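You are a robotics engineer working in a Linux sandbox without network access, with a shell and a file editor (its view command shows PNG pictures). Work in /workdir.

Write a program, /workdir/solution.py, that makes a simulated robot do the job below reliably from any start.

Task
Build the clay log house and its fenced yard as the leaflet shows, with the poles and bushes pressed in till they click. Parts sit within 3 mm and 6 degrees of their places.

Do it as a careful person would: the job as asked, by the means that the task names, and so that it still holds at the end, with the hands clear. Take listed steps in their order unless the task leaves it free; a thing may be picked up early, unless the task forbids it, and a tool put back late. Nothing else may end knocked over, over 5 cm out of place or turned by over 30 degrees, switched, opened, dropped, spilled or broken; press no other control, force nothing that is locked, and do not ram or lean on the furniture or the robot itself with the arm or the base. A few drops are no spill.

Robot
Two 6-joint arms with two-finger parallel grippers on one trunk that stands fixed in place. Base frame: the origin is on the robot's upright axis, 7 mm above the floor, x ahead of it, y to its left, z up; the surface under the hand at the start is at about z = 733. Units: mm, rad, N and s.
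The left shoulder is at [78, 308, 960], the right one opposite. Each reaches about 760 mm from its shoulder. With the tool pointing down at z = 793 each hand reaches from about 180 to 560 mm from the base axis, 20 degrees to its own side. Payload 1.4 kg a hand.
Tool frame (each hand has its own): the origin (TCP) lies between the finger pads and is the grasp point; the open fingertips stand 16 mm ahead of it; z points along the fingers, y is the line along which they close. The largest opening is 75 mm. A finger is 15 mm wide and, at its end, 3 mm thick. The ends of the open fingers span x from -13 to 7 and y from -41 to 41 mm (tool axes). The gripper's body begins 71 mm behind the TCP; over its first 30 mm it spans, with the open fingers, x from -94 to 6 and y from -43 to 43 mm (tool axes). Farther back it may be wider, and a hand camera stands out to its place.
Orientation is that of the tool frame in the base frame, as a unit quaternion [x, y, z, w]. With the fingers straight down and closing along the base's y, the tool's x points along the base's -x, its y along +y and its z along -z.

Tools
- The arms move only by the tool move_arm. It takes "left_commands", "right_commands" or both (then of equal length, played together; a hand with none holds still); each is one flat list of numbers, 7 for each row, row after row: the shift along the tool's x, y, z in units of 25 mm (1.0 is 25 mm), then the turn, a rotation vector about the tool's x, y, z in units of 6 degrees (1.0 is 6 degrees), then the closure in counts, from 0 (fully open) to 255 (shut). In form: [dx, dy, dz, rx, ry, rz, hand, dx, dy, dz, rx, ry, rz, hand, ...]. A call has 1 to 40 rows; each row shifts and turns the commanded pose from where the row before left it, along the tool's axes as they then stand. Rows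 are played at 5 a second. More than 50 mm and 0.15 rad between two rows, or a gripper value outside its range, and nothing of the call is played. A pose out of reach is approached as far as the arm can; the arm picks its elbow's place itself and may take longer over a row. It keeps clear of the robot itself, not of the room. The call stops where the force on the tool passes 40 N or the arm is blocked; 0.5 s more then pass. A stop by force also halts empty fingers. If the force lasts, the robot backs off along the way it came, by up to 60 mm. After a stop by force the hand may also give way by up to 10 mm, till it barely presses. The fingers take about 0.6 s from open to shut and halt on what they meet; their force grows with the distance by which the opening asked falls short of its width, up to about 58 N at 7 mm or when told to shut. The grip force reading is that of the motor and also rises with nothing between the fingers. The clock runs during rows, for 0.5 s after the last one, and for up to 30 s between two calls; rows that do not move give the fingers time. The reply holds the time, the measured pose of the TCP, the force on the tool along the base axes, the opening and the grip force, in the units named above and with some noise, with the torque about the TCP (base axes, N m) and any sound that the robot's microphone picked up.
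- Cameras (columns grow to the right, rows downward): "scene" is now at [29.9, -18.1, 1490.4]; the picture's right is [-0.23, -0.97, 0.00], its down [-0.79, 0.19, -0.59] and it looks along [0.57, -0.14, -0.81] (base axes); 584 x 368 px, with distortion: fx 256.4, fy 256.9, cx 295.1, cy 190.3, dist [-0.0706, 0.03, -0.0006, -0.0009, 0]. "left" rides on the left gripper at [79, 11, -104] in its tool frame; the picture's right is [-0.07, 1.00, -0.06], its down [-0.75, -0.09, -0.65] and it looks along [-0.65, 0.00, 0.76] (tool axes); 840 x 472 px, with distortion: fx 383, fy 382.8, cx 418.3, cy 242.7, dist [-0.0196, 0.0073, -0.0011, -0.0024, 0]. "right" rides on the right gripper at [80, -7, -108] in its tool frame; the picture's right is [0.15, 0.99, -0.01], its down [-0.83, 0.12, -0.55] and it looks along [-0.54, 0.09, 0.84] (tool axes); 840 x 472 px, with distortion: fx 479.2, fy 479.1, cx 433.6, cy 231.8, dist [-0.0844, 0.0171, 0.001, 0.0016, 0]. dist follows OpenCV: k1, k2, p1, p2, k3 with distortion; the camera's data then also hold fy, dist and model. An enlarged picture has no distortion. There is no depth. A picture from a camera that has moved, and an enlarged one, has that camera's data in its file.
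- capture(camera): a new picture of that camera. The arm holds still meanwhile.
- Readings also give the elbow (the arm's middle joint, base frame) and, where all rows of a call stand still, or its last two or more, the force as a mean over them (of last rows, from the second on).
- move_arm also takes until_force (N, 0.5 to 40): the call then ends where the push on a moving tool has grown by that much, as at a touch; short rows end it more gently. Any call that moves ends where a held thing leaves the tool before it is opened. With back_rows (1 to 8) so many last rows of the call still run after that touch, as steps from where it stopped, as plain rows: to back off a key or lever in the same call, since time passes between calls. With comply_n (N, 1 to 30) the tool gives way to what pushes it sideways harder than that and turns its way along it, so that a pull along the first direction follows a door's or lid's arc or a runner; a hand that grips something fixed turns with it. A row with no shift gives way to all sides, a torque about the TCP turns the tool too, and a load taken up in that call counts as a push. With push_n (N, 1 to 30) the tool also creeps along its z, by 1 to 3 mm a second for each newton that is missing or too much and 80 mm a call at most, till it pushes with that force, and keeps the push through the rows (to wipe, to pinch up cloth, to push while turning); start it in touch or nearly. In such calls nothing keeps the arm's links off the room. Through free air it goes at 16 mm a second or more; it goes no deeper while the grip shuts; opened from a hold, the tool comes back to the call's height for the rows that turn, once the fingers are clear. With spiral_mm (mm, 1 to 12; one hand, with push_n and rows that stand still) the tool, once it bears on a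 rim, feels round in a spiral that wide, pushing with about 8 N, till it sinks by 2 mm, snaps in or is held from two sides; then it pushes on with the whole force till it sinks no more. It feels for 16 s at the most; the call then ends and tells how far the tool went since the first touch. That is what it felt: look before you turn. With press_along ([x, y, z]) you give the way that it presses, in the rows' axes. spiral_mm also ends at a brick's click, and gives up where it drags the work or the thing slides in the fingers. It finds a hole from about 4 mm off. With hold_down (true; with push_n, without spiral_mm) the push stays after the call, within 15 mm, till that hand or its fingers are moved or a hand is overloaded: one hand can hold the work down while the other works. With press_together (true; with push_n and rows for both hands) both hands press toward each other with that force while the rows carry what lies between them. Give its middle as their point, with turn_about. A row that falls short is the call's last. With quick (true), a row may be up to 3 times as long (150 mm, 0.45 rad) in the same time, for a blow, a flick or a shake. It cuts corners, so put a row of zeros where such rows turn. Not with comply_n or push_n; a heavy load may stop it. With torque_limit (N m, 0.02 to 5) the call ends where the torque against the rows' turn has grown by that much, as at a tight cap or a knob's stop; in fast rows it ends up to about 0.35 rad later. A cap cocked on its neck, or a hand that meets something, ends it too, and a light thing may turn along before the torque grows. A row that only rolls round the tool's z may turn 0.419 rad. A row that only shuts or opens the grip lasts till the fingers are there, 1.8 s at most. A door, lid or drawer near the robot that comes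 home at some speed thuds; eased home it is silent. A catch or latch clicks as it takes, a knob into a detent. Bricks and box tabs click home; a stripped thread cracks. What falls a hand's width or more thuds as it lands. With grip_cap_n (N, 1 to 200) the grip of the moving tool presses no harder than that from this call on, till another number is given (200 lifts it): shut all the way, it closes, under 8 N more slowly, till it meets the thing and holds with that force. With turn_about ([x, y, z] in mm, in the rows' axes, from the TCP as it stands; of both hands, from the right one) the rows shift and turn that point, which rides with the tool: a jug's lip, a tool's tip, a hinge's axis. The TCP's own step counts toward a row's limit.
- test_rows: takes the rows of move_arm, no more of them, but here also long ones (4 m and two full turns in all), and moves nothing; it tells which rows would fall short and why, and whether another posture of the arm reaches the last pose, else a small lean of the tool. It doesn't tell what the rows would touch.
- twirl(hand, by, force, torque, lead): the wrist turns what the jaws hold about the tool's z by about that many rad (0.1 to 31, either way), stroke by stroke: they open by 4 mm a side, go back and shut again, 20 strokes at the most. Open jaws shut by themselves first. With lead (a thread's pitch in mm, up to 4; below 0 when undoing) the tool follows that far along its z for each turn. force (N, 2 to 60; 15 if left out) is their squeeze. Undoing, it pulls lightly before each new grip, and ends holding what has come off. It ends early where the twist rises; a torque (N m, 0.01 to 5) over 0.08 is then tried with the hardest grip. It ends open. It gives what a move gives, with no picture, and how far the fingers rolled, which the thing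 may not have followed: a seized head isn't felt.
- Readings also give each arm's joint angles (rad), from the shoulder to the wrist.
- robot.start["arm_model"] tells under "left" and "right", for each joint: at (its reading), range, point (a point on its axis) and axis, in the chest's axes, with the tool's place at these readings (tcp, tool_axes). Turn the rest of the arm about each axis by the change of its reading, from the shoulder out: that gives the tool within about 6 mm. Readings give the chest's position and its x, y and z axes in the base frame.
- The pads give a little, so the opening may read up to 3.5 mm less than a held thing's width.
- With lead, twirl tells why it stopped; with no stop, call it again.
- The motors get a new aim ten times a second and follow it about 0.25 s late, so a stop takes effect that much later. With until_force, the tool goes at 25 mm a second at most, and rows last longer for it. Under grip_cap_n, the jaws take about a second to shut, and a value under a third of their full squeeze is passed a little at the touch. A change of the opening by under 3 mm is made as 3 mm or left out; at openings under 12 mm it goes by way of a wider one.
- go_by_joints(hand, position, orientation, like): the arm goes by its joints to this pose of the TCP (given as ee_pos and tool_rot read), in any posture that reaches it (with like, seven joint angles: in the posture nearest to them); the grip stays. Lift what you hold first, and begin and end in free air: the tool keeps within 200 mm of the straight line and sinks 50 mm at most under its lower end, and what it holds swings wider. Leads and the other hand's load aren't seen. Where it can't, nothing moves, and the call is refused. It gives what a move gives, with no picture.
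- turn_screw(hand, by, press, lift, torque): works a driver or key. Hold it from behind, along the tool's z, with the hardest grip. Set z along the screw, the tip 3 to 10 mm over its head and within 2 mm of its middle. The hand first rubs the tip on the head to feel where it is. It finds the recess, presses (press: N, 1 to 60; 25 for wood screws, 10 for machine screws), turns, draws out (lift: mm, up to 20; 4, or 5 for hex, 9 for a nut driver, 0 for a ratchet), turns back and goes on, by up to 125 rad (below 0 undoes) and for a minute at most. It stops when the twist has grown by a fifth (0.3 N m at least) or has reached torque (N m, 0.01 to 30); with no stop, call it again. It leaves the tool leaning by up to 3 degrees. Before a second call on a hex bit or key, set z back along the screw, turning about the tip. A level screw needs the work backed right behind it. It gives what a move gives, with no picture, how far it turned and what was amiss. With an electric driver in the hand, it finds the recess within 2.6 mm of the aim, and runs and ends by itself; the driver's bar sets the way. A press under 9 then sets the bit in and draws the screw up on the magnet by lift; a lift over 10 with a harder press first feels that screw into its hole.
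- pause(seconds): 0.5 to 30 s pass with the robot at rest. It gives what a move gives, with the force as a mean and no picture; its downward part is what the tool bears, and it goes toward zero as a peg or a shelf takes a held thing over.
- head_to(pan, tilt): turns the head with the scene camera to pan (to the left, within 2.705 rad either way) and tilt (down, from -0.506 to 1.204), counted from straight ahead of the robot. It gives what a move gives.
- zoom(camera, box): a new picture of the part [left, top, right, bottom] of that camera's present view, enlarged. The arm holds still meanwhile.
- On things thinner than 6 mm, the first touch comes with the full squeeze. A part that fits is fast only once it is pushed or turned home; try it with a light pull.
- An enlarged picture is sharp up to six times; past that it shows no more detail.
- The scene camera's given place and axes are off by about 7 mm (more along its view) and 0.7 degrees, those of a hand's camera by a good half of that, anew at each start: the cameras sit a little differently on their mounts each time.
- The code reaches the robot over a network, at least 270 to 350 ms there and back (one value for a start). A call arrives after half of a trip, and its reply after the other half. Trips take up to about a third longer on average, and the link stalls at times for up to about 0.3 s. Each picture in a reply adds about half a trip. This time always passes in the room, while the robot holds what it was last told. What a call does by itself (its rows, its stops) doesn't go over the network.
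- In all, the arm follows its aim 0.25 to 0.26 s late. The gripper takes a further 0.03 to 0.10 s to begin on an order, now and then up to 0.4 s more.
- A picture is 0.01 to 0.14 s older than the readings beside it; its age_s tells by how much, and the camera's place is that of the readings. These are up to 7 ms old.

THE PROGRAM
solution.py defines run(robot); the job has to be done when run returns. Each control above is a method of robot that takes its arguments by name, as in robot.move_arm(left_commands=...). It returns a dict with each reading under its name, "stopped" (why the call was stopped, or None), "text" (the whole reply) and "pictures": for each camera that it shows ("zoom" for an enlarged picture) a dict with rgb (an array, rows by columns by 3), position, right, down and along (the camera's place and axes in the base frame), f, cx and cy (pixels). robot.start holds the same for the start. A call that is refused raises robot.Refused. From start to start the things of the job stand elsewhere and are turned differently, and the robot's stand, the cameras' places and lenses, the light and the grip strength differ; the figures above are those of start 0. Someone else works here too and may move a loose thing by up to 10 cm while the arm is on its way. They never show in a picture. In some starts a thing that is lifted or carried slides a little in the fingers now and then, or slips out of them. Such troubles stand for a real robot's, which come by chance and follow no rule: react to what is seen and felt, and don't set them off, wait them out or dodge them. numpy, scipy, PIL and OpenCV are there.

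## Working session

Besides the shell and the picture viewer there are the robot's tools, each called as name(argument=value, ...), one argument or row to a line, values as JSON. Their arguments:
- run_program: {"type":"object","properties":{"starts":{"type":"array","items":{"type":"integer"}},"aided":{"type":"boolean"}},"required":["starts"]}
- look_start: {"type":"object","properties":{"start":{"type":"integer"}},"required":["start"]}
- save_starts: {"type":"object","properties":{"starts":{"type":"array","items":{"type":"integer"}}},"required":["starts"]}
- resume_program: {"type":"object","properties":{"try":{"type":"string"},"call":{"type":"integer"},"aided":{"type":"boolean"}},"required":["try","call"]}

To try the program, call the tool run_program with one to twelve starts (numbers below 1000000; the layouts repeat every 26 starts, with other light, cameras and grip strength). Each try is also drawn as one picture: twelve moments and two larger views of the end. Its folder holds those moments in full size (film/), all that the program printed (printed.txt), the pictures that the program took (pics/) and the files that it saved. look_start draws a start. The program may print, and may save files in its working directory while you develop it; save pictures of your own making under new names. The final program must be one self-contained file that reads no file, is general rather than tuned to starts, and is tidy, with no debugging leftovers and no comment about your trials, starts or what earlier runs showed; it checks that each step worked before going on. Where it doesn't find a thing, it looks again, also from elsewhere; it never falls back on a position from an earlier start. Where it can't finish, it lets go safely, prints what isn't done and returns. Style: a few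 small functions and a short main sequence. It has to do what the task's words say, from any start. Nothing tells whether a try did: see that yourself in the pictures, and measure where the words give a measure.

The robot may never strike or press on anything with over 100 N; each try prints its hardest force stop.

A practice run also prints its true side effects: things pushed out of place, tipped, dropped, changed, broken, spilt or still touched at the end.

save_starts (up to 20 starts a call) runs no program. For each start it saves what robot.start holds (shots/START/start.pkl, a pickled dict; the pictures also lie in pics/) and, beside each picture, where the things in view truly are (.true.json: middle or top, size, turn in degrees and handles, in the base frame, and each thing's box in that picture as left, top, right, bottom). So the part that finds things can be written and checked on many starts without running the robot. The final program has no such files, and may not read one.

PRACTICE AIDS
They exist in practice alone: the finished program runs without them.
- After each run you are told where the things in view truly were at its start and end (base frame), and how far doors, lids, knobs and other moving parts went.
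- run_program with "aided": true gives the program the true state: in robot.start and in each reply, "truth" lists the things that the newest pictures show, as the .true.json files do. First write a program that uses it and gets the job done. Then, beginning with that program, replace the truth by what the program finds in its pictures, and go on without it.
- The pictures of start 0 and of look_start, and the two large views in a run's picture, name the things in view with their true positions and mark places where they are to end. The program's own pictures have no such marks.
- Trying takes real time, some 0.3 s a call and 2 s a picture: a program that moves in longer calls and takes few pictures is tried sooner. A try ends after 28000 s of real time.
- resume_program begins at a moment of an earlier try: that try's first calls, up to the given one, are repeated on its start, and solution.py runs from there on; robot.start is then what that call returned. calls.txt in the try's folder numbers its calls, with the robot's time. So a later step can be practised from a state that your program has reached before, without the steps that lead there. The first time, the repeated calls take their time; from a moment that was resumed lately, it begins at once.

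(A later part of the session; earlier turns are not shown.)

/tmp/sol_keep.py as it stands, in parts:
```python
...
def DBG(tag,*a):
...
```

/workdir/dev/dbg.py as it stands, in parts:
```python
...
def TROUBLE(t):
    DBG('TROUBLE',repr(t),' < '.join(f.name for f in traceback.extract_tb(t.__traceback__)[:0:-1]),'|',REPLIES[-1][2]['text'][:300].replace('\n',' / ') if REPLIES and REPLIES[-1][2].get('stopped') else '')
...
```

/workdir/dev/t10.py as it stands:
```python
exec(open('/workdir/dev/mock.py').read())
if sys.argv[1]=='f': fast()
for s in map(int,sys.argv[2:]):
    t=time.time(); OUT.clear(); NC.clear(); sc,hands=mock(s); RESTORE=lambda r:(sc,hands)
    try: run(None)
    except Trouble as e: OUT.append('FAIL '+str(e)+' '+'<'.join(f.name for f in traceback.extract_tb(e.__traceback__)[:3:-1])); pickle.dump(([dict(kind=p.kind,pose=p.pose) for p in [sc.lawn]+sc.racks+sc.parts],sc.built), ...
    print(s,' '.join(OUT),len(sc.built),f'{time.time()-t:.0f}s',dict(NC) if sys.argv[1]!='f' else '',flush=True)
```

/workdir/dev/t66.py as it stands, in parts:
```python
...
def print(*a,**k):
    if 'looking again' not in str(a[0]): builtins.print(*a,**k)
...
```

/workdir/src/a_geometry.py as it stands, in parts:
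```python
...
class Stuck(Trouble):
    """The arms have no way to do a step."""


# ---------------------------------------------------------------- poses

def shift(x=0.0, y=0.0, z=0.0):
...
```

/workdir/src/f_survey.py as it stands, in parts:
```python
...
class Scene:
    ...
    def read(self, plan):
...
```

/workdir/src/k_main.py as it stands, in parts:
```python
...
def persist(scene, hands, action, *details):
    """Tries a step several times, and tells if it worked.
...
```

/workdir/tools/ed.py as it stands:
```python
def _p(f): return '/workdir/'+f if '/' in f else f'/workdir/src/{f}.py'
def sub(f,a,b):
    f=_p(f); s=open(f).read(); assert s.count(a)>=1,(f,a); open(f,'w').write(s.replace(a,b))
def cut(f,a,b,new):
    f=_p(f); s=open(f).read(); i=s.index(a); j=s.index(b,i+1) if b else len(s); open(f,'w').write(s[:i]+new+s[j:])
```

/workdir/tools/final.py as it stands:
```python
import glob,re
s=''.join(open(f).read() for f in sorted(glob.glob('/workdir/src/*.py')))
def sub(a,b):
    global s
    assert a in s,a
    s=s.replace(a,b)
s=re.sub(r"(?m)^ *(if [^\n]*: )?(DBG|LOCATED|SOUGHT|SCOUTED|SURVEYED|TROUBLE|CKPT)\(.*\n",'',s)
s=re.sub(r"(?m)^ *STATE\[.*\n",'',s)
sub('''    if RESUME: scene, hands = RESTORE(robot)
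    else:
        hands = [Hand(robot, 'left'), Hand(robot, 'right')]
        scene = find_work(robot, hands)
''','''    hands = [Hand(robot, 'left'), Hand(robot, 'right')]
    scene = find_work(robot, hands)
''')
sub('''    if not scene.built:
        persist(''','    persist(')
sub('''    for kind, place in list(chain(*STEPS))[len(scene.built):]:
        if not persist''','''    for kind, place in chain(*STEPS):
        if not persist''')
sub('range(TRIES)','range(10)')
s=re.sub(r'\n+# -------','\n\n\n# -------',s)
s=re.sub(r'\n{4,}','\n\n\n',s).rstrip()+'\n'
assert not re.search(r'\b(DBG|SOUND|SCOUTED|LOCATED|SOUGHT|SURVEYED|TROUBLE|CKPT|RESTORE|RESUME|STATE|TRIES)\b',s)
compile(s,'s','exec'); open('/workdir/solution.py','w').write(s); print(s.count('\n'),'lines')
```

```bash
cd /workdir && sed -n 1880,2270p solution.py
```

```text
    def seek(self, part):
        """Looks for a part that may have come to lie in any way, under or near its last place; tells if it is found."""
        drop, obstacles = part.middle[2] - self.scene.support(part.middle), Obstacles(self.scene.things, part)
        fallen, views = Thing(part.kind, shift(z=min(20 - drop, 0)) @ part.pose), []
        straight = [shift(z=-depth) @ part.pose for depth in np.arange(0, drop + 1, 20)]
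        self.other.give_way()
        for _ in range(3):
            self.face(fallen, [view.pose for view in views], HIGH_VIEWS[3:])
            views.append(self.scene.balanced(self.close_up(fallen, 80)))
            options = [(0, None)]
            for view in views:
                view.hide(all_pieces(thing for thing in self.scene.house[1:] + self.scene.parts if thing is not part))
            for pose in either_way(part.kind, straight + tumbled(views[-2:], fallen)) if views[1:] else []:
                guess = Thing(part.kind, pose)
                score, found = located([self.screened(view, guess, part) for view in views[-2:]], guess,
                                       (5, 5, 5, 8, 8, 8), self.scene.support(guess.middle))
                if obstacles.bear(found) and norm(found.middle - fallen.middle) < 170:
                    options.append((score * likelihood(found), found))
            score, found = best_first(options)[0]
            if score > 0.28:
                part.pose = levelled(found)
                return True
        return False

    def scout(self, spot, distance, bearing):
        """Looks round a spot on the table for the missing parts, and notes those that a closer look bears out."""
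        scene, known = self.scene, len(self.scene.parts)
        self.travel(*self.viewpoints(Thing('bush', shift(*spot)), [], product([distance], (55, 62)), [bearing]))
        plan = plan_of(self.look(spot, 1000), lambda point: self.look(point, 150), scene.height, 850)
        near, fingers = plan.mask([spot + FACETS * (300, 300, 0)]), plan.mask(hand_pieces(self.pose, self.width))
        unseen = cv2.dilate(fingers | (1 - near * plan.rgb.any(2)), np.ones((15, 15)))
        unseen[:len(scene.paper)] |= scene.paper
        scene.gather(scene.balanced(plan), FALLEN, unseen, True)
        for part in scene.parts[known:]:
            if not self.seek(part):
                scene.parts.remove(part)
                scene.phantoms.append(part)
        self.park()

    def lower(self, tool, opening):
        """Brings the fingers to a pose."""
        self.other.give_way()
        self.travel(backed(tool, 50))
        self.opening = opening
        self.slide(backed(tool, 28), 8)
        self.settle(backed(tool, 28), (2, 2, 2 - 4 * min(tool[2, 2], 0), 2, 2, 2))
        self.slide(tool, 10)
        self.settle(tool, 1.5)

    def lift(self, goal):
        """Draws straight back to a pose, as far as the arm reaches."""
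        with suppress(Stuck):
            self.slide(goal, 10)

    def grasp(self, thing, grip):
        self.lower(thing.pose @ grip.pose, grip.opening)
        self.set_jaws(0)
        if not -3 < self.width - grip.width < 3:
            thing.misses += self.width < 2
            raise Lost(f'the fingers miss the {thing.kind}')

    def take(self, part, grip, giver=None):
        self.grasp(part, grip.approach)
        goal = part.pose @ grip.approach.pose
        if apply(goal, (0, 0, 16))[2] < part.points[:, 2].min() + 8:  # the ground under the part may stop the fingers
            goal = shift(z=max(0, (self.pose - goal)[2, 3] - 1.5)) @ goal
        slip = untwist(inv(self.pose) @ goal) * (1, 0, 1, 0, 1, 0)
        self.load, self.grip, self.error = Thing(part.kind, twist(slip) @ inv(grip.pose)), grip, np.eye(4)
        self.scene.parts.remove(part)
        if giver:
            giver.let_go()
            giver.park()
        else:
            self.lift(shift(z=60) @ self.pose)

    def lay_down(self, pose):
        self.error = np.eye(4)
        self.travel(self.holding(shift(z=50) @ pose))
        self.slide(self.holding(shift(z=10) @ pose), 10)
        self.settle(self.holding(shift(z=8) @ pose), (3, 3, 4, 2, 2, 3))
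        self.slide(self.holding(pose), 4, (0, 0, -3))
        self.scene.latest = self.held
        self.scene.parts.append(self.scene.latest)
        self.let_go()

    def let_go(self):
        """Draws back; shut fingers open only then, since they may be in a notch."""
        self.load = None
        self.set_jaws(self.width + 14 if self.width > 1 else 0)
        self.lift(backed(self.pose, 50))
        self.set_jaws(75)


def likelihood(part):
    """A part most often comes to rest level, and seldom upside down."""
    return 1 + 0.12 * (abs(part.pose[2, :3]).max() > 0.98) - 0.35 * (part.pose[2, 2] < -0.9 and part.kind != 'bush')


def levelled(part):
    """A part's pose; a round one that lies on its side is turned about its axis till its y is level."""
    return part.pose @ turn('z', heading(-part.pose[2]) if part.kind in ROUND and part.pose[2, 2] < 0.95 else 0)


def crossing(sights, pose, middle, spread):
    """Where the middle of a part is, near a pose, by its poses in several views."""
    weight, pull = np.diag(1 / np.square(spread)), np.zeros(3)
    for view, sight in sights:
        ray = unit(apply(sight, middle) - view.pose[:3, 3]) @ pose[:3, :3]
        across = np.eye(3) - np.outer(ray, ray)
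        weight, pull = weight + across, pull + across @ (apply(inv(pose) @ sight, middle) - middle)
    return shift(*apply(pose, middle + np.linalg.solve(weight, pull)) - apply(sight, middle)) @ sight


def tumbled(views, part):
    """Likely poses of a part that lies in any way, some way off."""
    kind, middle, options = part.kind, marks(part.kind).mean(0), []
    if kind == 'bush':
        spots = [view.ground(view.pose[:3, 3] + view.ray(heart), part.middle[2]) for view in views
                 for heart in rose_hearts(view, part.middle, 150) if not sample(view.cover, [heart])]
        crowds = [((norm(spots - spot, axis=1) < 18).sum(), shift(*spot) @ inv(BALL_MIDDLE)) for spot in spots]
        return distinct(crowds, 6)
    rolls = [0] if kind in ('pole', 'beam') else range(0, 360 if kind == 'roof half' else 181, 18)
    flat, leaning = attitudes(kind, FALLEN[kind], 5), attitudes(kind, product(range(-90, 91, 18), rolls), 10)
    poses = [shift(*part.middle - apply(rest, middle)) @ rest for rest in flat + leaning]
    for found in zip(*(sweep(view, kind, poses, 90, 2.5) for view in views)):
        scores, sights = zip(*found)
        pose = crossing(zip(views, sights), sights[0], middle, (40, 40, 40))
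        misses = [norm(view.project(apply(pose, middle)) - view.project(apply(sight, middle))) / view.scale(part.middle)
                  for view, sight in zip(views, sights)]
        options.append((np.mean(scores) / (1 + (max(misses) / 8) ** 2), pose))
    return distinct(options[:len(flat)], 8) + distinct(options[len(flat):], 10)


def located(views, part, spread, floor):
    """A part's pose from close pictures, with its score; it is known to about this spread along its own axes."""
    if part.kind != 'bush':
        return by_outline(views, part, spread, floor)
    sights = [bush_in(view, part.pose, spread[0]) for view in views]
    score, pose = best_first((min(2 * score, 0.6), pose) for score, pose in reversed(sights))[0]
    if score or len(views) == 1:
        return score, Thing('bush', pose)
    return upturned_bush(views, (pose @ BALL_MIDDLE)[:3, 3])


def tipped_roof(views, part, spread, floor):
    """A roof half that may have one eave on a rack and the other on the table, with its score."""
    guesses = [part.pose @ shift(y=62 * side) @ turn('x', 6.5 * side) @ shift(y=-62 * side) for side in (0, -1, 1)]
    rough = best_first(by_outline(views, Thing(part.kind, guess), spread, floor) for guess in guesses)[0]
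    return best_first([rough, by_outline(views, rough[1], spread, floor)])[0]


def upturned_bush(views, middle):
    """A bush near a point that shows its peg and but few of its roses, with its score."""
    rests = [shift(*middle - (0, 0, 12)) @ turn('z', yaw) @ ball_lying(tilt)
             for yaw in range(0, 360, 15) for tilt in range(85, 180, 13)]
    scores = np.sum([[score for score, _ in sweep(view, 'upturned bush', rests, 16, 1)] for view in views], 0)
    score, found = by_outline(views, Thing('upturned bush', rests[scores.argmax()]), (6, 6, 6, 8, 8, 1), 0)
    hearts = sum(len(rose_hearts(view, found.middle, 15)) for view in views)
    return min(score, 0.35) * (hearts > 1), Thing('bush', found.pose)


def by_outline(views, part, spread, floor):
    middle, spread = shift(*marks(part.kind).mean(0)), np.array(spread)
    foot = min(floor + 1 - part.pose[2, 3], middle[2, 3]) if part.pose[2, 2] > 0.9 else WHOLE
    axis = np.eye(6)[3 + spread[3:].argmax()] * spread
    turned = [part.pose @ middle @ twist(share * axis) @ inv(middle) for share in np.linspace(-2, 2, 7)]
    sights = [search(view, part.kind, turned, 16, 1, foot)[0][1] for view in views]
    guesses = [part.pose] + [crossing(chosen, part.pose, middle[:3, 3], spread[:3])
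                             for chosen in [*zip(zip(views, sights)), zip(views, sights)]]
    options = [rated(views, part.kind, guess, spread / 2, foot, 0.3) for guess in guesses]
    odd = [norm(untwist(inv(part.pose) @ found.pose) / spread) for _, found in options]
    score, found = best_first((score / (1 + (off / 8) ** 2), found) for (score, found), off in zip(options, odd))[0]
    return score, found


# ---------------------------------------------------------------- fitting parts

ENTRIES = {  # heights over the seat: where a part comes between others, where it has to be in line; its leading point
    'lower side wall': (60, 60, (0, 0, 0)), 'window wall': (24, 24, (0, 0, 0)), 'gable': (18, 6, (0, 0, 18)),
    'plain end wall': (33, 33, (0, 0, 27)), 'doorway wall': (33, 33, (0, 0, 27)), 'door': (8, 8, (10, 0, -8)),
    'short fence': (8, 8, (0, 0, -8)), 'long fence': (8, 8, (0, 0, -8)), 'pole': (7, 7, (0, 0, -7)),
    'bush': (7, 7, (0, 0, -7)), 'beam': (7, 6, (0, 0, 0)), 'roof half': (16, 6.5, (0, 0, 25))}
LEEWAYS = {'roof half': (2.6, 4, 2.2)}  # how far off it may seem; the gables centre it sideways if it is fully down
DOOR_CANT = shift(x=-3) @ turn('y', 14)  # the door's corner on the camera's side goes into the slot first


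class Fitting:
    """One hand sets its load into a seat, while the other watches."""

    def __init__(self, hand, seat):
        self.hand, self.seat, self.kind = hand, seat, hand.load.kind
        self.stands = []  # from where the other hand has looked
        self.tip = turn('z', 180 * (hand.load.pose[0, 0] < 0)) @ shift(*ENTRIES[self.kind][2])

    def bad_grip(self, words):
        """Notes that the part is not held as planned, so that it is taken anew."""
        self.hand.grip = self.hand.true_grip
        return Trouble(f'the {self.kind} {words}')

    def views(self, thing, anew):
        """More and more pictures of a thing: the hand's own, then the other's from one side after another."""
        hand, watcher, views = self.hand, self.hand.other, []
        for number, looker in enumerate((hand, watcher, watcher, watcher)):
            if number > (0 if anew else 1):
                watcher.face(thing(), [view.pose for view in views] + self.stands[-2:], LOW_VIEWS)
                self.stands.append(watcher.pose @ watcher.mount)
            view = looker.lawn_view(thing())
            if view:
                views.append(looker.screened(view, thing()))
            if view and views[1:] or number == 3 and len(views) == 1:
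                yield views

    def sight(self, thing, spread, anew):
        """Where the part is, beside the lawn."""
        options = [(0, None)]
        for views in self.views(thing, anew):
            options.append(located(views, thing(), spread, self.hand.scene.lawn.pose[2, 3]))
            if options[-1][0] > 0.45:
                break
        score, found = best_first(options)[0]
        if score < 0.2:
            raise Lost(f'the {self.kind} is not made out')
        return found.pose

    def measure(self):
        """Looks how the load lies in the fingers."""
        hand = self.hand
        spread = (3, 3, 4, 4, 4, 0.1) if self.kind in ROUND else (4, 1.5, 4, 1.5, 4, 1.5)
        if self.kind == 'bush':
            bush = Thing('bush', hand.pose @ hand.load.pose)
            bush = located([hand.close_up(bush)], bush, spread, 0)[1]
            hand.load.pose = inv(hand.pose) @ bush.pose
            hand.lawn_view(hand.held)
        else:
            pose = self.sight(lambda: hand.held, spread, True)
            hand.load.pose = inv(hand.tool) @ pose
        cost = awkwardness(hand, None, self.seat, hand.hold.grip, Obstacles(hand.scene.things, give=1))
        if cost == np.inf or self.kind in CLICKING and hand.true_grip.headroom < 1.3:
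            raise self.bad_grip('has slid too far in the fingers')

    @property
    def height(self):
        return (self.hand.held.pose - self.seat)[2, 3]

    def press(self, leeway):
        """Pushes the load home; tells whether it got there."""
        hand = self.hand
        if self.height > 12:
            hand.slide(hand.holding(shift(z=10) @ self.seat), 10)
            if self.height > 20:
                raise Trouble(f'something is in the way of the {self.kind}')
        for force in (10, 18, 26, 32, 37) if self.kind in CLICKING else (5, 10, 15):
            hand.slide(hand.holding(self.seat), 10, (0, 0, -force))
            if hand.clicks if self.kind in CLICKING else self.height < 1.8 + leeway - force / 8:
                return True
        return False

    def enter(self):
        """Feels whether the load has found its way in."""
        hand, depth = self.hand, ENTRIES[self.kind][1] - 4.5
        if self.kind == 'door':
            hand.slide(hand.holding(shift(z=5) @ self.seat), 5, 3 * (self.seat @ self.tip)[:3, 0] - (0, 0, 4))
        if self.height > depth:
            hand.slide(shift(z=-2) @ hand.pose, 5, (0, 0, -7))
        return self.height < depth

    def offset(self, attempt):
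        """How far beside the seat to try: with a roof half away from the other one, with pegs and holes in a spiral."""
        if self.kind == 'roof half':
            return self.seat[:3, 0] * min(0.5 + 0.7 * attempt, 3)
        return apply(turn('z', 137.5 * attempt), (0.5 * max(0, attempt - 2) ** 0.5, 0, 0)) * (self.kind != 'beam')

    def insert(self):
        """Comes down onto the seat again and again, each time corrected by how far it missed, till the part is in."""
        hand, tip, (clear, entry, _) = self.hand, self.tip, ENTRIES[self.kind]
        goal = shift(z=entry) @ self.seat @ tip @ (DOOR_CANT if self.kind == 'door' else np.eye(4))
        hand.travel(hand.holding(shift(z=clear - entry + 30) @ goal @ inv(tip)))
        self.measure()
        aim = shift(z=clear - entry + 5) @ goal
        hand.stroke(hand.holding(aim @ inv(tip)), 16)
        trim, balks = difference(aim, hand.held.pose @ tip), 0
        for attempt in range(14):
            spot = shift(*self.offset(attempt)) @ goal
            trim[:2], hand.clicks = trim[:2].clip(-10, 10), 0
            hand.stroke(hand.holding(nudged(shift(z=-8) @ spot, trim) @ inv(tip)), clear - entry + 24)
            miss = difference(spot, hand.held.pose @ tip)
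            in_line = self.kind != 'beam' or abs(miss[:3] @ goal[:3, 0]) < 0.6 + attempt / 10
            entered = in_line and norm(miss[:2]) < 4 and self.enter()
            if entered and self.press(attempt / 12):
                return
            balks += bool(entered and self.kind in CLICKING or norm(miss[:2]) > 8)
            trim += miss * (0.7, 0.7, 0, 0, 0, 0.7)
            hand.slide(shift(z=max(5, clear + 12 - self.height)) @ hand.pose, 8)
            if balks == 4:
                break
            if attempt % 2:
                self.measure()
        raise self.bad_grip('does not go in')

    def release(self):
        """Lets go, and looks whether the part has stayed in its place, unless it has clicked in."""
        scene = self.hand.scene
        part = scene.latest = Thing(self.kind, self.seat)
        scene.parts.append(part)
        self.hand.let_go()
        for anew in (False, True):
            if self.kind not in CLICKING:
                part.pose = self.sight(lambda: part, (2, 2, 2, 2, 2, 2), anew)
            off = (part.middle - Thing(self.kind, self.seat).middle) @ self.seat[:3, :3] / LEEWAYS.get(self.kind, 2.2)
            if norm(off) < 1 and norm(difference(part.pose, self.seat)[3:]) < 5:
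                return scene.parts.remove(part)
        raise Trouble(f'the {self.kind} has not stayed in its place')


# ---------------------------------------------------------------- bringing things within reach

FIRM_HANDLES = {  # what a board may be dragged by, and by how many mm off its middle the grip keeps it from turning
    'dowel': 12, 'pole': 12, **dict.fromkeys(WALLS, 70)}
RACK_HANDLES = {**FIRM_HANDLES, 'short fence': 25, 'long fence': 25, 'door': 70}
PUSHES = [*product((0, 20, 35), (-135, -90, 90, 135, 180))]  # how pushing fingers may lean and be turned
FAR_PUSHES = [*product((0, 20, 35, 47), (-135, -110, -90, -70, 70, 90, 110, 135, 180))]


def fetch(choose):
    """Takes a part by the hold that is chosen, and chosen again after a close look at it."""
    examined = []
    while True:
        hold = choose()
        if (hold.arm, hold.part) in examined:
            hold.arm.take(hold.part, hold.grip)
            return hold
        hold.arm.examine(hold.part, hold.grip)
        hold.part.pose = levelled(hold.part)
        examined.append((hold.arm, hold.part))


def way_aside(scene, hands, part, lanes, ghosts=()):
    """The easiest way to lay a part down outside these lanes, and clear of things that are yet to come, or None."""
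    holds = takings(hands, scene.things, part)
    return holds and way_to_rest(holds, resting_places(scene, part, lanes), Obstacles([*scene.things, *ghosts], part))


def clear_lanes(scene, hands, shifts):
    """Takes away what lies in the way of the boards, or only half on one."""
    def choose():
        hold = way_aside(scene, hands, part, lanes, ghosts)
        if not hold:
            raise Stuck(f'the {part.kind} cannot be laid aside')
        return hold

    lanes = [footprint([board], [10 * unit(way), way], 25 if board is scene.lawn else 12) for board, way in shifts]
    ghosts = [Thing(thing.kind, shift(*way) @ thing.pose) for board, way in shifts for thing in scene.riders(board)]
    for part in list(scene.parts):
        if scene.on_table(part) and overlap(lanes[0], footprint([part])):
            try:
                hold = fetch(choose)
                hold.arm.lay_down(hold.pose)
            except Stuck as stuck:
                print(stuck)


def best_pull(scene, hands, board, way):
    """The hold by which a board is dragged farthest on its way without turning much, and that stretch of the way."""
    things, options, radius = scene.things, [], norm(HALVES[board.kind]) / 1.8
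    askew, handles = scene.way_home(board)[1], FIRM_HANDLES if board is scene.lawn else RACK_HANDLES
    for handle in things:
        inside = (abs(apply(inv(board.pose), handle.pose[:3, 3])) < (*HALVES[board.kind], RACK_TOP + 3)).all()
        if inside and handle.kind in handles and handle.pose[2, 2] > 0.98:
            lever = np.cross(handle.pose[:3, 3] - board.pose[:3, 3], (*unit(way), 0))[2]
            unchecked = np.copysign(max(abs(lever) - handles[handle.kind], 1), lever)
            rate = np.degrees(unchecked / (radius ** 2 + lever ** 2))
            stretch = unit(way) * np.clip((askew + 13 * np.sign(rate)) / rate, 0, norm(way))
            holds = carried(all_holds(hands, handle), [handle.pose], Obstacles(things, handle))
            holds = carried(holds, [shift(*stretch) @ handle.pose], Obstacles(scene.fixtures)) * int(norm(stretch) > 12)
            gain = norm(stretch) - abs(askew - rate * norm(stretch))
            options += [(gain - 2 * hold.cost, hold, stretch) for hold in holds]
    if not options:
        raise Stuck(f'the {board.kind} cannot be dragged')
    return best_first(options)[0][1:]


def shove(hand, board, way):
    """Moves a board with the fingers that are on it, then looks where it has got to."""
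    start, heavy = hand.pose, overlap(footprint([board], [way]), footprint([hand.scene.lawn]))
    hand.haul(way, *(11, 22) if board.kind == 'lawn' else (4, min(9 + 3 * hand.scene.setbacks + 12 * heavy, 22)))
    hand.scene.move(board, shift(*(hand.pose - start)[:2, 3]) @ board.pose)
    hand.let_go()
    hand.park()
    hand.scene.track(board)
```

```bash
cd /workdir && sed -n 2270,2650p solution.py
```

```text
def drag(scene, hands, board, way):
    (_, hand, grip, handle, _), stretch = best_pull(scene, hands, board, way)
    if board is scene.lawn:
        hand.other.give_way()
        hand.travel(backed(handle.pose @ grip.pose, 50))
        if not (hand.lawn_view(handle) or scene.setbacks or scene.built):
            raise Lost('the lawn is not where it was')
    else:
        hand.examine(handle, grip)
    hand.grasp(handle, grip)
    shove(hand, board, stretch)


def bring_near(scene, hands):
    """Drags the lawn and the racks till the arms reach all that they have to, as a look over the table confirms."""
    for count in range(12):
        if count and not arrangement(scene, hands):
            scene.survey()
        if not (shifts := arrangement(scene, hands)):
            return
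        free = [hand for hand in hands if not hand.load]
        clear_lanes(scene, free, shifts)
        drag(scene, free, *shifts[0])
    scene.survey()


def pushings(scene, hands, thing, edge, way, beyond, slants=PUSHES):
    """The holds in which shut fingers come down behind a point of a thing's edge and push it this way."""
    spots = {lean: edge @ shift(-16 - lean / 5) @ turn('y', lean) for lean, _ in slants}
    holds = [Hold(lean / 4, hand, Grip(fingers_at(spots[lean], yaw, pitch), 0, 0, 0), thing, None)
             for hand, (lean, yaw), pitch in product(hands, slants, PITCHES)]
    for gone, obstacles in ((0 * way, Obstacles(scene.things)), (14 * unit(way), Obstacles(scene.things, thing)),
                            (way, Obstacles(beyond, thing))):
        holds = carried(holds, [shift(*gone) @ thing.pose], obstacles, 50)
    return holds


def nudges(scene, hands, part):
    """Ways in which shut fingers may push or turn a part so that it can be taken, or else nearer: cost, hold, way."""
    others, level = [thing for thing in scene.things if thing is not part], scene.support(part.middle)
    shoulder = nearer(hands, part).shoulder
    for bearing, (length, side) in product(range(0, 360, 20), ((25, 0), (50, 0), (30, -1), (30, 1))):
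        course = shift(*part.middle[:2], level + 4) @ turn('z', bearing)
        way, points = length * course[:2, 0], apply(inv(course), part.points)[:, :2]
        aside = 0.6 * side * (side * points[:, 1]).max()
        touch = np.array([points[abs(points[:, 1] - aside) < 10, 0].min(), aside])
        spin = length * aside / (points.var(0).sum() + touch @ touch)
        motion = course @ shift(length - spin * aside, spin * touch[0]) @ turn('z', -np.degrees(spin)) @ inv(course)
        moved = Thing(part.kind, motion @ part.pose)
        if scene.support(moved.middle) == level and Obstacles(others).gaps(moved.points + (0, 0, 8)).min() > 0:
            gain = norm(part.middle - shoulder) - norm(moved.middle - shoulder)
            costs = [hold.cost for hold in takings(hands, others, moved, any_grips)] + [500 - 4 * gain] * int(gain > 5)
            for hold in costs and pushings(scene, hands, part, inv(part.pose) @ course @ shift(*touch),
                                           way + 14 * unit(way), others, FAR_PUSHES):
                yield min(costs) + hold.cost + 10 * abs(side), hold._replace(pose=moved.pose), way


def nudge(scene, hands):
    """Pushes the part last dealt with till it can be taken, if it is hemmed in or too far off; tells if it did."""
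    part, laden, count = scene.latest, any(hand.load for hand in hands), 0
    while count < 4 and part in scene.parts and not laden and not takings(hands, scene.things, part, any_grips):
        if not (pushes := cheapest_first(nudges(scene, hands, part))):
            break
        _, (_, hand, grip, _, moved), way = pushes[0]
        hand.lower(part.pose @ grip.pose, 0)
        hand.haul(way + 14 * unit(way), 1, 6)
        hand.let_go()
        part.pose, count = moved, count + 1
        if not hand.seek(part):
            raise Lost(f'the {part.kind} is not where it was pushed')
    return count > 0


def lane_is_free(scene, board, way):
    """Whether a board can go this way without meeting another, paper or cloth; each setback makes it less choosy.

    A rack may push the lawn along for a short way, if that lies squarely ahead.
    """
    margin = 10 * (board is not scene.lawn and not scene.setbacks)
    ground, lane = (footprint([board], [(0, 0), end], margin) for end in ((0, 0), way + 12 * unit(way)))
    ahead = unit(way) @ unit((scene.lawn.pose - board.pose)[:2, 3]) > max(0.95 - 0.15 * scene.setbacks, 0.1)
    yields = ahead and norm(way) < 70 and lane_is_free(scene, scene.lawn, way)
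    others = {*scene.racks, board if yields else scene.lawn} - {board}
    paper = sum(scene.paper_in(footprint([Thing(board.kind, pose)])) for pose in (board.pose, scene.homes[board.kind]))
    return (scene.paper_in(footprint([board], [(0, 0), way])) < paper + 300 + 500 * scene.setbacks
            and not any(overlap(lane, footprint([other]), ground) for other in others))


def pushes_home(scene, hands, board):
    """Ways in which shut fingers may push a board by an edge toward where it lay: cost, hold, way."""
    miss, askew = scene.way_home(board)
    beyond = scene.fixtures + scene.racks if board is scene.lawn else scene.things
    for quarter, share in product(range(4), (1, 0.7, 0.4)):
        inward, half = turn('z', 90 * quarter), HALVES[board.kind][quarter % 2]
        course = (board.pose @ inward)[:2, 0]
        way = share * np.clip(miss @ course, 0, 150) * course
        if norm(way) > 14 and lane_is_free(scene, board, way):
            aside = np.clip(askew * 100 / (norm(way) + 30), -half / 3, half / 3)
            edge = inward @ shift(-half, -aside, scene.height + 4 - board.pose[2, 3])
            for hold in pushings(scene, hands, board, edge, way, beyond):
                yield hold.cost - norm(way), hold, way + 8 * course


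def put_racks_back(scene, hands):
    """Pushes the racks to where they lay; the lawn is pushed back first while it is in their way."""
    for _ in range(20):
        ways = {rack: scene.way_home(rack)[0] for rack in scene.racks}
        astray = [rack for rack in scene.racks if norm(ways[rack]) > min(32 + 3 * scene.setbacks, 44)]
        if not astray:
            return
        barred, near = (any(overlap(footprint([rack], [(0, 0), ways[rack]], margin), footprint([scene.lawn]))
                            for rack in astray) for margin in (0, 70))
        choices = (cheapest_first(chain(*(pushes_home(scene, hands, board) for board in boards)))
                   for boards in ([scene.lawn] * barred, astray, [scene.lawn] * near))
        if not (pushes := next(filter(None, choices), None)):
            break
        _, (_, hand, grip, board, _), way = pushes[0]
        hand.lower(board.pose @ grip.pose, 0)
        shove(hand, board, way)
        scene.track(scene.lawn)
    raise Stuck('the racks are not back in their places')


# ---------------------------------------------------------------- the job

def ways_on(scene, hands, part, seats):
    """Holds by which a part that cannot go straight to its seat is laid down more handily, freed or passed on."""
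    obstacles, holds = Obstacles(scene.things, part), takings(hands, scene.things, part)
    onward = carried(all_holds(hands, part), seats, obstacles)
    if part.kind in (STANDING if scene.setbacks > 1 else LYING) and holds and onward:
        yield way_to_rest(holds, resting_places(scene, part, []), obstacles, onward)
    for tilt in range(51, int(np.degrees(np.arccos(0.999 * part.pose[2, 2]))) - 25, 20) if part.kind == 'bush' else ():
        places = resting_places(scene, part, [], ball_lying(tilt))
        yield way_to_rest(takings(hands, scene.things, part, any_grips), places, obstacles)
    hemmed_in = not takings(hands, scene.things, part, any_grips, 3)
    movable = STANDING if hemmed_in else LYING
    for other in scene.parts:
        if other is not part and other.kind in movable and norm(other.middle - part.middle) < 130:
            rest = [thing for thing in scene.things if thing is not other]
            freed = takings(hands, rest, part, any_grips) if hemmed_in else moves(hands, rest, [part], seats)
            yield freed and way_aside(scene, hands, other, [footprint([part], margin=60)])


def next_move(scene, hands, kind, seats):
    """The hold by which to take the next part, strays on the lawn first; it has no pose if it has to be changed."""
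    parts = scene.riders(scene.lawn) or [part for part in scene.parts if part.kind == kind]
    wanted = [part for part in parts if part.kind == kind]
    if not parts:
        raise Lost(f'no {kind} is in sight')
    roundabout = [ways_on(scene, hands, part, seats) for part in wanted]
    for hold in chain(moves(hands, scene.things, wanted, seats), *roundabout):
        if hold:
            return hold
    for give, part in product((0, 3, 6), parts):
        holds, scene.latest = takings(hands, scene.things, part, any_grips, give), part
        passing = part in wanted and way_across(hands, holds, seats, Obstacles(scene.things, part))
        if passing or holds and (part not in wanted or part.pose[2, 2] < 0.9 or scene.setbacks > 5):
            return (passing or holds)[0]._replace(pose=None)
    raise Stuck(f'no {kind} can be brought to its place')


def hand_over(scene, giver, hold):
    giver.error = np.eye(4)
    hold.arm.park()
    giver.travel(giver.holding(hold.pose))
    part = scene.latest = giver.held
    scene.parts.append(part)
    try:
        hold.arm.examine(part, hold.grip)
        hold.arm.take(part, hold.grip, giver)
    finally:
        scene.parts = [other for other in scene.parts if other is not part]


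def resting_hold(scene, hand, seats=()):
    """A way to lay down a hand's load: upright, flat, or as it hangs; best where it can be passed on to a seat."""
    kind, obstacles = hand.load.kind, Obstacles(scene.things)
    rests = [pose for rest in attitudes(kind, FALLEN[kind], 360) for pose in turns_of(kind, rest)]
    flat = min(rests, key=lambda rest: (rest @ hand.true_grip.pose)[2, 2])
    hanging = grounded(kind, DOWN @ hand.load.pose)
    onward = [hold for hold in all_holds(scene.hands, hand.held, any_grips) if seats and hold.grip.cost < 5
              and from_above(flat @ hold.grip.pose) and way_across(scene.hands, [hold], seats, obstacles)]
    for attitude, further in [(None, [])] * (kind in STANDING) + [(flat, onward), (flat, []), (hanging, [])]:
        if hold := way_to_rest([hand.hold], resting_places(scene, hand.held, [], attitude), obstacles, further):
            return hold
    raise Stuck(f'there is no room for the {kind}')


def onward_hold(scene, hands, kind, seats):
    """Passes the load from hand to hand till it can be set into its seat; gives that hold, or one to lay it down."""
    for passes in range(4):
        giver, obstacles = next(hand for hand in hands if hand.load), Obstacles(scene.things)
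        if giver.load.kind != kind:
            break
        if any(grip.pose is giver.grip.pose for grip in grips_for(kind)):
            for hold in carried([giver.hold], seats, obstacles):
                return hold
        if passes == 3 or not (passing := way_across(hands, [giver.hold], seats, obstacles)):
            break
        hand_over(scene, giver, passing[1])
    return resting_hold(scene, giver, seats * (giver.load.kind == kind))


def place_part(scene, hands, kind, place):
    for _ in range(5):
        seats = turns_of(kind, scene.lawn.pose @ place)
        hold = None if any(hand.load for hand in hands) else fetch(lambda: next_move(scene, hands, kind, seats))
        if hold is None or hold.pose is None:
            hold = onward_hold(scene, hands, kind, seats)
        if any(hold.pose is seat for seat in seats):
            fitting = Fitting(hold.arm, hold.pose)
            fitting.insert()
            fitting.release()
            scene.built.append((kind, place))
            return
        hold.arm.lay_down(hold.pose)
    raise Stuck(f'the {kind} does not come to lie handily')


def withdraw(scene, hands, wanted=()):
    """Takes the hands out of the way; they keep only a part of a wanted kind."""
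    for hand in sorted(hands, key=lambda hand: (bool(hand.load), hand.opening < 75)):
        if hand.load:
            hand.note(hand.robot.pause(seconds=1))
            if hand.width < hand.grip.width - 4:
                scene.latest, hand.load = hand.held, None
                scene.parts.append(scene.latest)
        if hand.load:
            hand.lift(shift(z=60) @ hand.pose)
            if hand.load.kind not in wanted:
                hand.lay_down(resting_hold(scene, hand).pose)
        elif hand.opening < 75:
            hand.let_go()
        hand.give_way()


def look_again(scene, hands):
    """Looks for the part last dealt with, then over the whole table, and from the hands for what is still missing."""
    kept = [part for part in scene.parts if part is scene.latest]
    scene.phantoms = [] if scene.missing else scene.phantoms[-2:]
    if kept and (scene.latest.misses > 1 or not nearer(hands, scene.latest).seek(scene.latest)):
        scene.phantoms.append(kept.pop())
    for hand in hands:
        hand.park()
    scene.survey(kept)
    for (x, y, distance, bearing), hand in product(((430, -170, 410, 25), (200, -450, 370, -120)), hands[::-1]):
        if scene.missing and not hand.load:
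            with suppress(Stuck):
                hand.scout(np.array([x, y * hand.side, scene.height]), distance, bearing * hand.side)


def make_reachable(scene, hands):
    """Nudges a part that lies on the table; otherwise it tries dragging the boards and nudging by turns."""
    stray = scene.latest in scene.parts and scene.on_table(scene.latest)
    if scene.setbacks % 2 == 0:
        nudge(scene, hands)
    elif not (stray and nudge(scene, hands)):
        bring_near(scene, hands)


def persist(scene, hands, action, *details):
    """Tries a step several times, and tells if it worked.

    After a trouble it withdraws the hands and looks anew; after the same one again, it also takes the part anew.
    """
    troubles = []
    for attempt in range(10):
        try:
            scene.setbacks = attempt
            if attempt:
                withdraw(scene, hands, details[:troubles.count(troubles[-1]) % 2])
                look_again(scene, hands)
            if attempt and action is place_part:
                make_reachable(scene, hands)
            action(scene, hands, *details)
            scene.margin, scene.phantoms = 15, []
            return True
        except Trouble as trouble:
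            print(f'{trouble}; looking again')
            troubles.append(str(trouble))
            scene.margin = min(scene.margin + 10 * isinstance(trouble, Stuck), 45)
    with suppress(Trouble):
        withdraw(scene, hands)
    return False


def set_up(robot, hands, pan):
    """Raises and calibrates the arms, and looks over the table."""
    for hand in hands:
        hand.rise()
    head = Head(robot, pan)
    lawn = Lawn(head)
    calibrate(hands, head, lawn)
    scene = Scene(head, hands, lawn)
    for hand, other in zip(hands, hands[::-1]):
        hand.scene, hand.other = scene, other
    scene.survey()
    scene.homes = {board.kind: board.pose for board in (lawn, *scene.racks)}
    return scene


def find_work(robot, hands):
    """Sets up, if need be again with the head turned otherwise; gives the scene or None."""
    for pan in (0, 0, 0.2, -0.2):
        try:
            return set_up(robot, hands, pan)
        except Trouble as trouble:
            print(f'{trouble}; looking again')
    return None


def run(robot):
    hands = [Hand(robot, 'left'), Hand(robot, 'right')]
    scene = find_work(robot, hands)
    if scene is None:
        print('Nothing is built.')
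        return
    persist(scene, hands, bring_near)
    for kind, place in chain(*STEPS):
        if not persist(scene, hands, place_part, kind, place):
            print('Not built:', ', '.join(KIT[len(scene.built):]))
            return
    if not persist(scene, hands, put_racks_back):
        print('The racks are not back in their places.')
```

```bash
cd /workdir && tail -30 src/k_main.py; ls runs | tail -14; ls runs/065_start174 | head -30
```

```text
    """Sets up, if need be again with the head turned otherwise; gives the scene or None."""
    for pan in (0, 0, 0.2, -0.2):
        try:
            return set_up(robot, hands, pan)
        except Trouble as trouble:
            print(f'{trouble}; looking again')
    return None


def run(robot):
    if RESUME: scene, hands = RESTORE(robot)
    else:
        hands = [Hand(robot, 'left'), Hand(robot, 'right')]
        scene = find_work(robot, hands)
    if scene is None:
        print('Nothing is built.')
        return
    STATE['scene'] = scene
    CKPT(scene, hands)
    if not scene.built:
        persist(scene, hands, bring_near)
    for kind, place in list(chain(*STEPS))[len(scene.built):]:
        CKPT(scene, hands)
        DBG('=====', kind)
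        if not persist(scene, hands, place_part, kind, place):
            print('Not built:', ', '.join(KIT[len(scene.built):]))
            return
    CKPT(scene, hands)
    if not persist(scene, hands, put_racks_back):
        print('The racks are not back in their places.')
063_start169
064_start157
065_start159
065_start165
065_start167
065_start171
065_start172
065_start174
065_start175
065_start177
065_start178
065_start180
065_start181
065_start192
calls.txt
ck153.pkl
ck182.pkl
ck224.pkl
ck256.pkl
ck283.pkl
ck312.pkl
ck342.pkl
ck370.pkl
ck400.pkl
ck429.pkl
ck506.pkl
ck552.pkl
ck595.pkl
ck620.pkl
ck64.pkl
ck657.pkl
ck684.pkl
ck715.pkl
ck757.pkl
ck787.pkl
ck834.pkl
ck877.pkl
dbg.txt
film
film.png
g001.pkl
g002.pkl
g003.pkl
g004.pkl
```

```bash
cd /workdir && for d in runs/065_*; do echo $d; tail -4 $d/calls.txt | cut -c1-160; done; ls runs/065_start174/film
```

```text
runs/065_start159
932 1414.0 s move_arm
933 1416.0 s go_by_joints
934 1416.3 s zoom
935 1417.4 s zoom
runs/065_start165
932 1420.2 s move_arm
933 1422.2 s go_by_joints
934 1422.5 s zoom
935 1423.7 s zoom
runs/065_start167
1149 1707.7 s move_arm
1150 1709.6 s go_by_joints
1151 1710.0 s zoom
1152 1711.0 s zoom
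runs/065_start171
951 1433.7 s move_arm
952 1435.4 s go_by_joints
953 1435.7 s zoom
954 1436.8 s zoom
runs/065_start172
1130 1814.0 s move_arm
1131 1815.5 s go_by_joints
1132 1815.9 s zoom
1133 1817.0 s zoom
runs/065_start174
895 1361.2 s move_arm
896 1362.8 s go_by_joints
897 1363.1 s zoom
898 1364.3 s zoom
runs/065_start175
889 1300.9 s move_arm
890 1302.6 s go_by_joints
891 1302.9 s zoom
892 1303.9 s zoom
runs/065_start177
866 1324.2 s go_by_joints
867 1326.0 s go_by_joints
868 1327.5 s go_by_joints
869 1327.8 s zoom
runs/065_start178
1317 2018.3 s zoom
1318 2018.8 s zoom
1319 2019.2 s zoom
1320 2019.7 s zoom
runs/065_start180
943 1715.9 s move_arm
944 1718.0 s move_arm
945 1719.2 s move_arm
946 1720.8 s go_by_joints
runs/065_start181
966 1441.8 s move_arm
967 1443.5 s go_by_joints
968 1443.9 s zoom
969 1444.9 s zoom
runs/065_start192
977 1562.6 s move_arm
978 1564.2 s go_by_joints
979 1564.5 s zoom
980 1565.6 s zoom
00_0s.png
01_35s.png
02_75s.png
03_162s.png
04_229s.png
05_343s.png
06_476s.png
07_653s.png
08_847s.png
09_1044s.png
10_1220s.png
11_1365s.png
```

View /workdir/runs/065_start174/film.png

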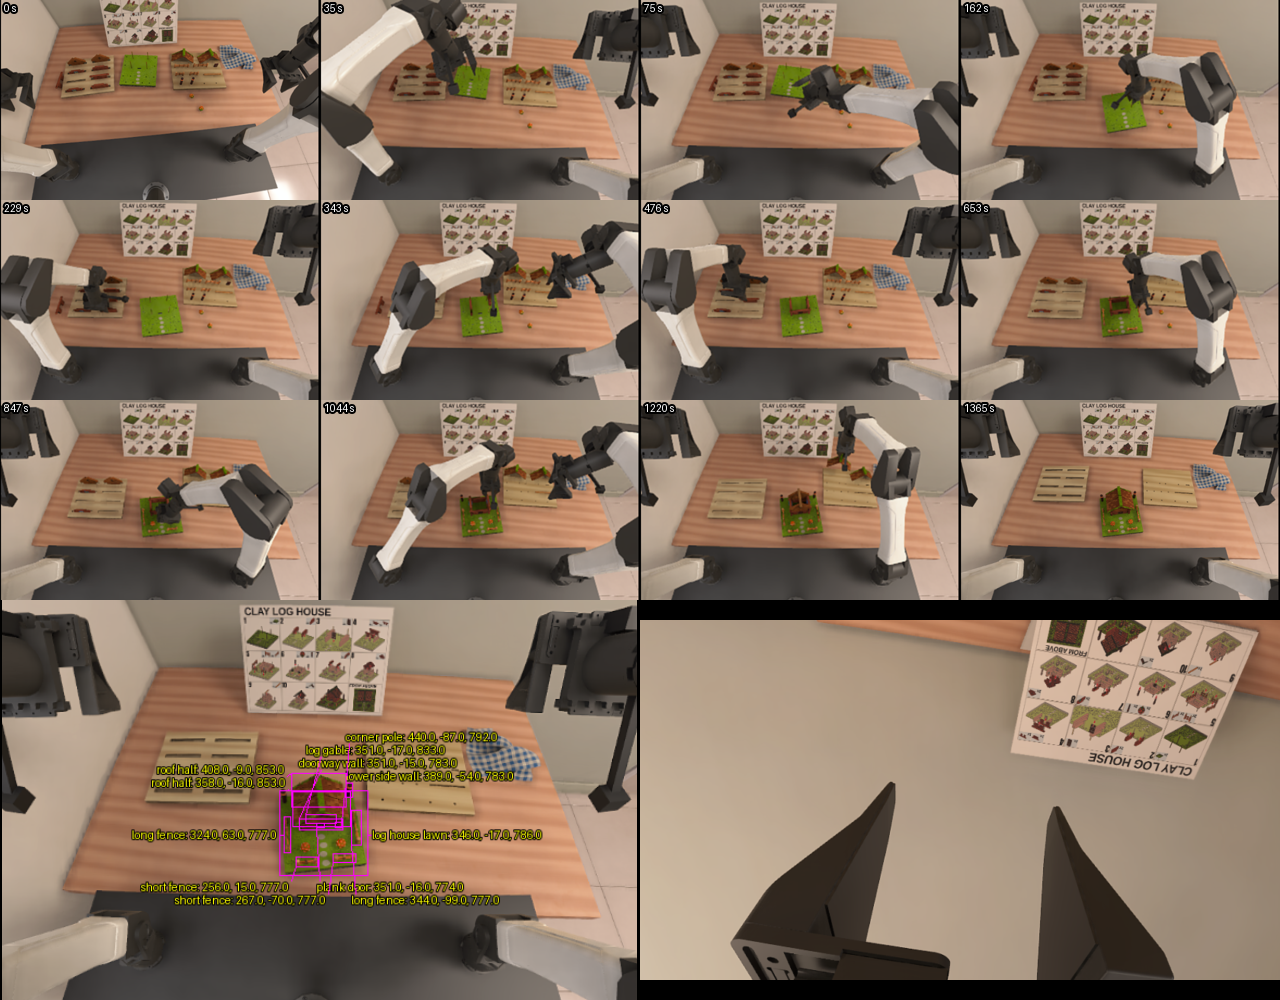

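```bash
cd /workdir && python3 - <<'EOF'
exec(open('tools/ed.py').read())
sub('a_geometry','''    """The arms have no way to do a step."""
''','''    """The arms have no way to do a step."""


FAILURES = (Trouble, ValueError, cv2.error)  # the last two arise where a picture shows too little to reckon with
''')
sub('k_main','''        except Trouble as trouble:
            print(f'{trouble}; looking again')
            TROUBLE''','''        except FAILURES as trouble:
            print(f'{trouble}; looking again')
            TROUBLE''') if "            print(f'{trouble}; looking again')\n            TROUBLE" in open('src/k_main.py').read() else print('other form')
EOF
grep -n "except Trouble\|except FAILURES" -A4 src/k_main.py; grep -n "class Stop\|raise\|LIMIT" dev/dbg.py | head
```

```text
other form
158:        except Trouble as trouble:
159-            print(f'{trouble}; looking again')
160-            troubles.append(str(trouble))
161-            TROUBLE(trouble)
162-            CKPT(scene, hands)
--
189:        except Trouble as trouble:
190-            print(f'{trouble}; looking again')
191-    return None
192-
193-
48:T0=time.time(); LIMIT=9000
52:    if time.time()-T0>LIMIT: raise SystemError('time limit')
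104:        raise Trouble('the held thing left the tool')
```

```bash
cd /workdir && sed -i 's/except Trouble as trouble:/except FAILURES as trouble:/' src/k_main.py && python3 - <<'EOF'
exec(open('tools/ed.py').read())
sub('k_main','''        print('The racks are not back in their places.')
''','''        print('The racks are not back in their places.')
    persist(scene, hands, withdraw)
''')
EOF
python3 tools/final.py && tail -18 solution.py && grep -n FAILURES solution.py && awk 'length>120' solution.py | wc -l && python3 -c "
import solution; print('ok')" && (python3 -m pyflakes solution.py 2>&1 | head); OMP_NUM_THREADS=1 timeout 200 python3 dev/t10.py f 24 21 | tail -3
```

```text
2598 lines
            print(f'{trouble}; looking again')
    return None


def run(robot):
    hands = [Hand(robot, 'left'), Hand(robot, 'right')]
    scene = find_work(robot, hands)
    if scene is None:
        print('Nothing is built.')
        return
    persist(scene, hands, bring_near)
    for kind, place in chain(*STEPS):
        if not persist(scene, hands, place_part, kind, place):
            print('Not built:', ', '.join(KIT[len(scene.built):]))
            return
    if not persist(scene, hands, put_racks_back):
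        print('The racks are not back in their places.')
    persist(scene, hands, withdraw)
31:FAILURES = (Trouble, ValueError, cv2.error)  # the last two arise where a picture shows too little to reckon with
2551:        except FAILURES as trouble:
2580:        except FAILURES as trouble:
0
ok
python3.13: No module named pyflakes
24 lay:beam[480,-405] lay:bush[547,-454] yard/sho[-160,-90] lay:beam[480,-435] yard/doo[40,-50] lay:bush[265,-247] lawn/dow[-121,-198] lay:bush[469,-322] push:lawn[24,156] push:yard[-30,105] push:yard[151,43] 20 18s 
21 lay:beam[285,-300] lawn/dow[-164,-171] wall/low[-20,-20] lay:bush[330,-246] lay:beam[285,-300] lay:roof[510,-165] 20 16s 
```

```bash
cd /workdir && python3 tools/final.py && grep -c "DBG\|open(" solution.py; md5sum solution.py; cp solution.py /tmp/final1.py
```

```text
2598 lines
0
b096921d379c48771a7ee782ca102348  solution.py
```

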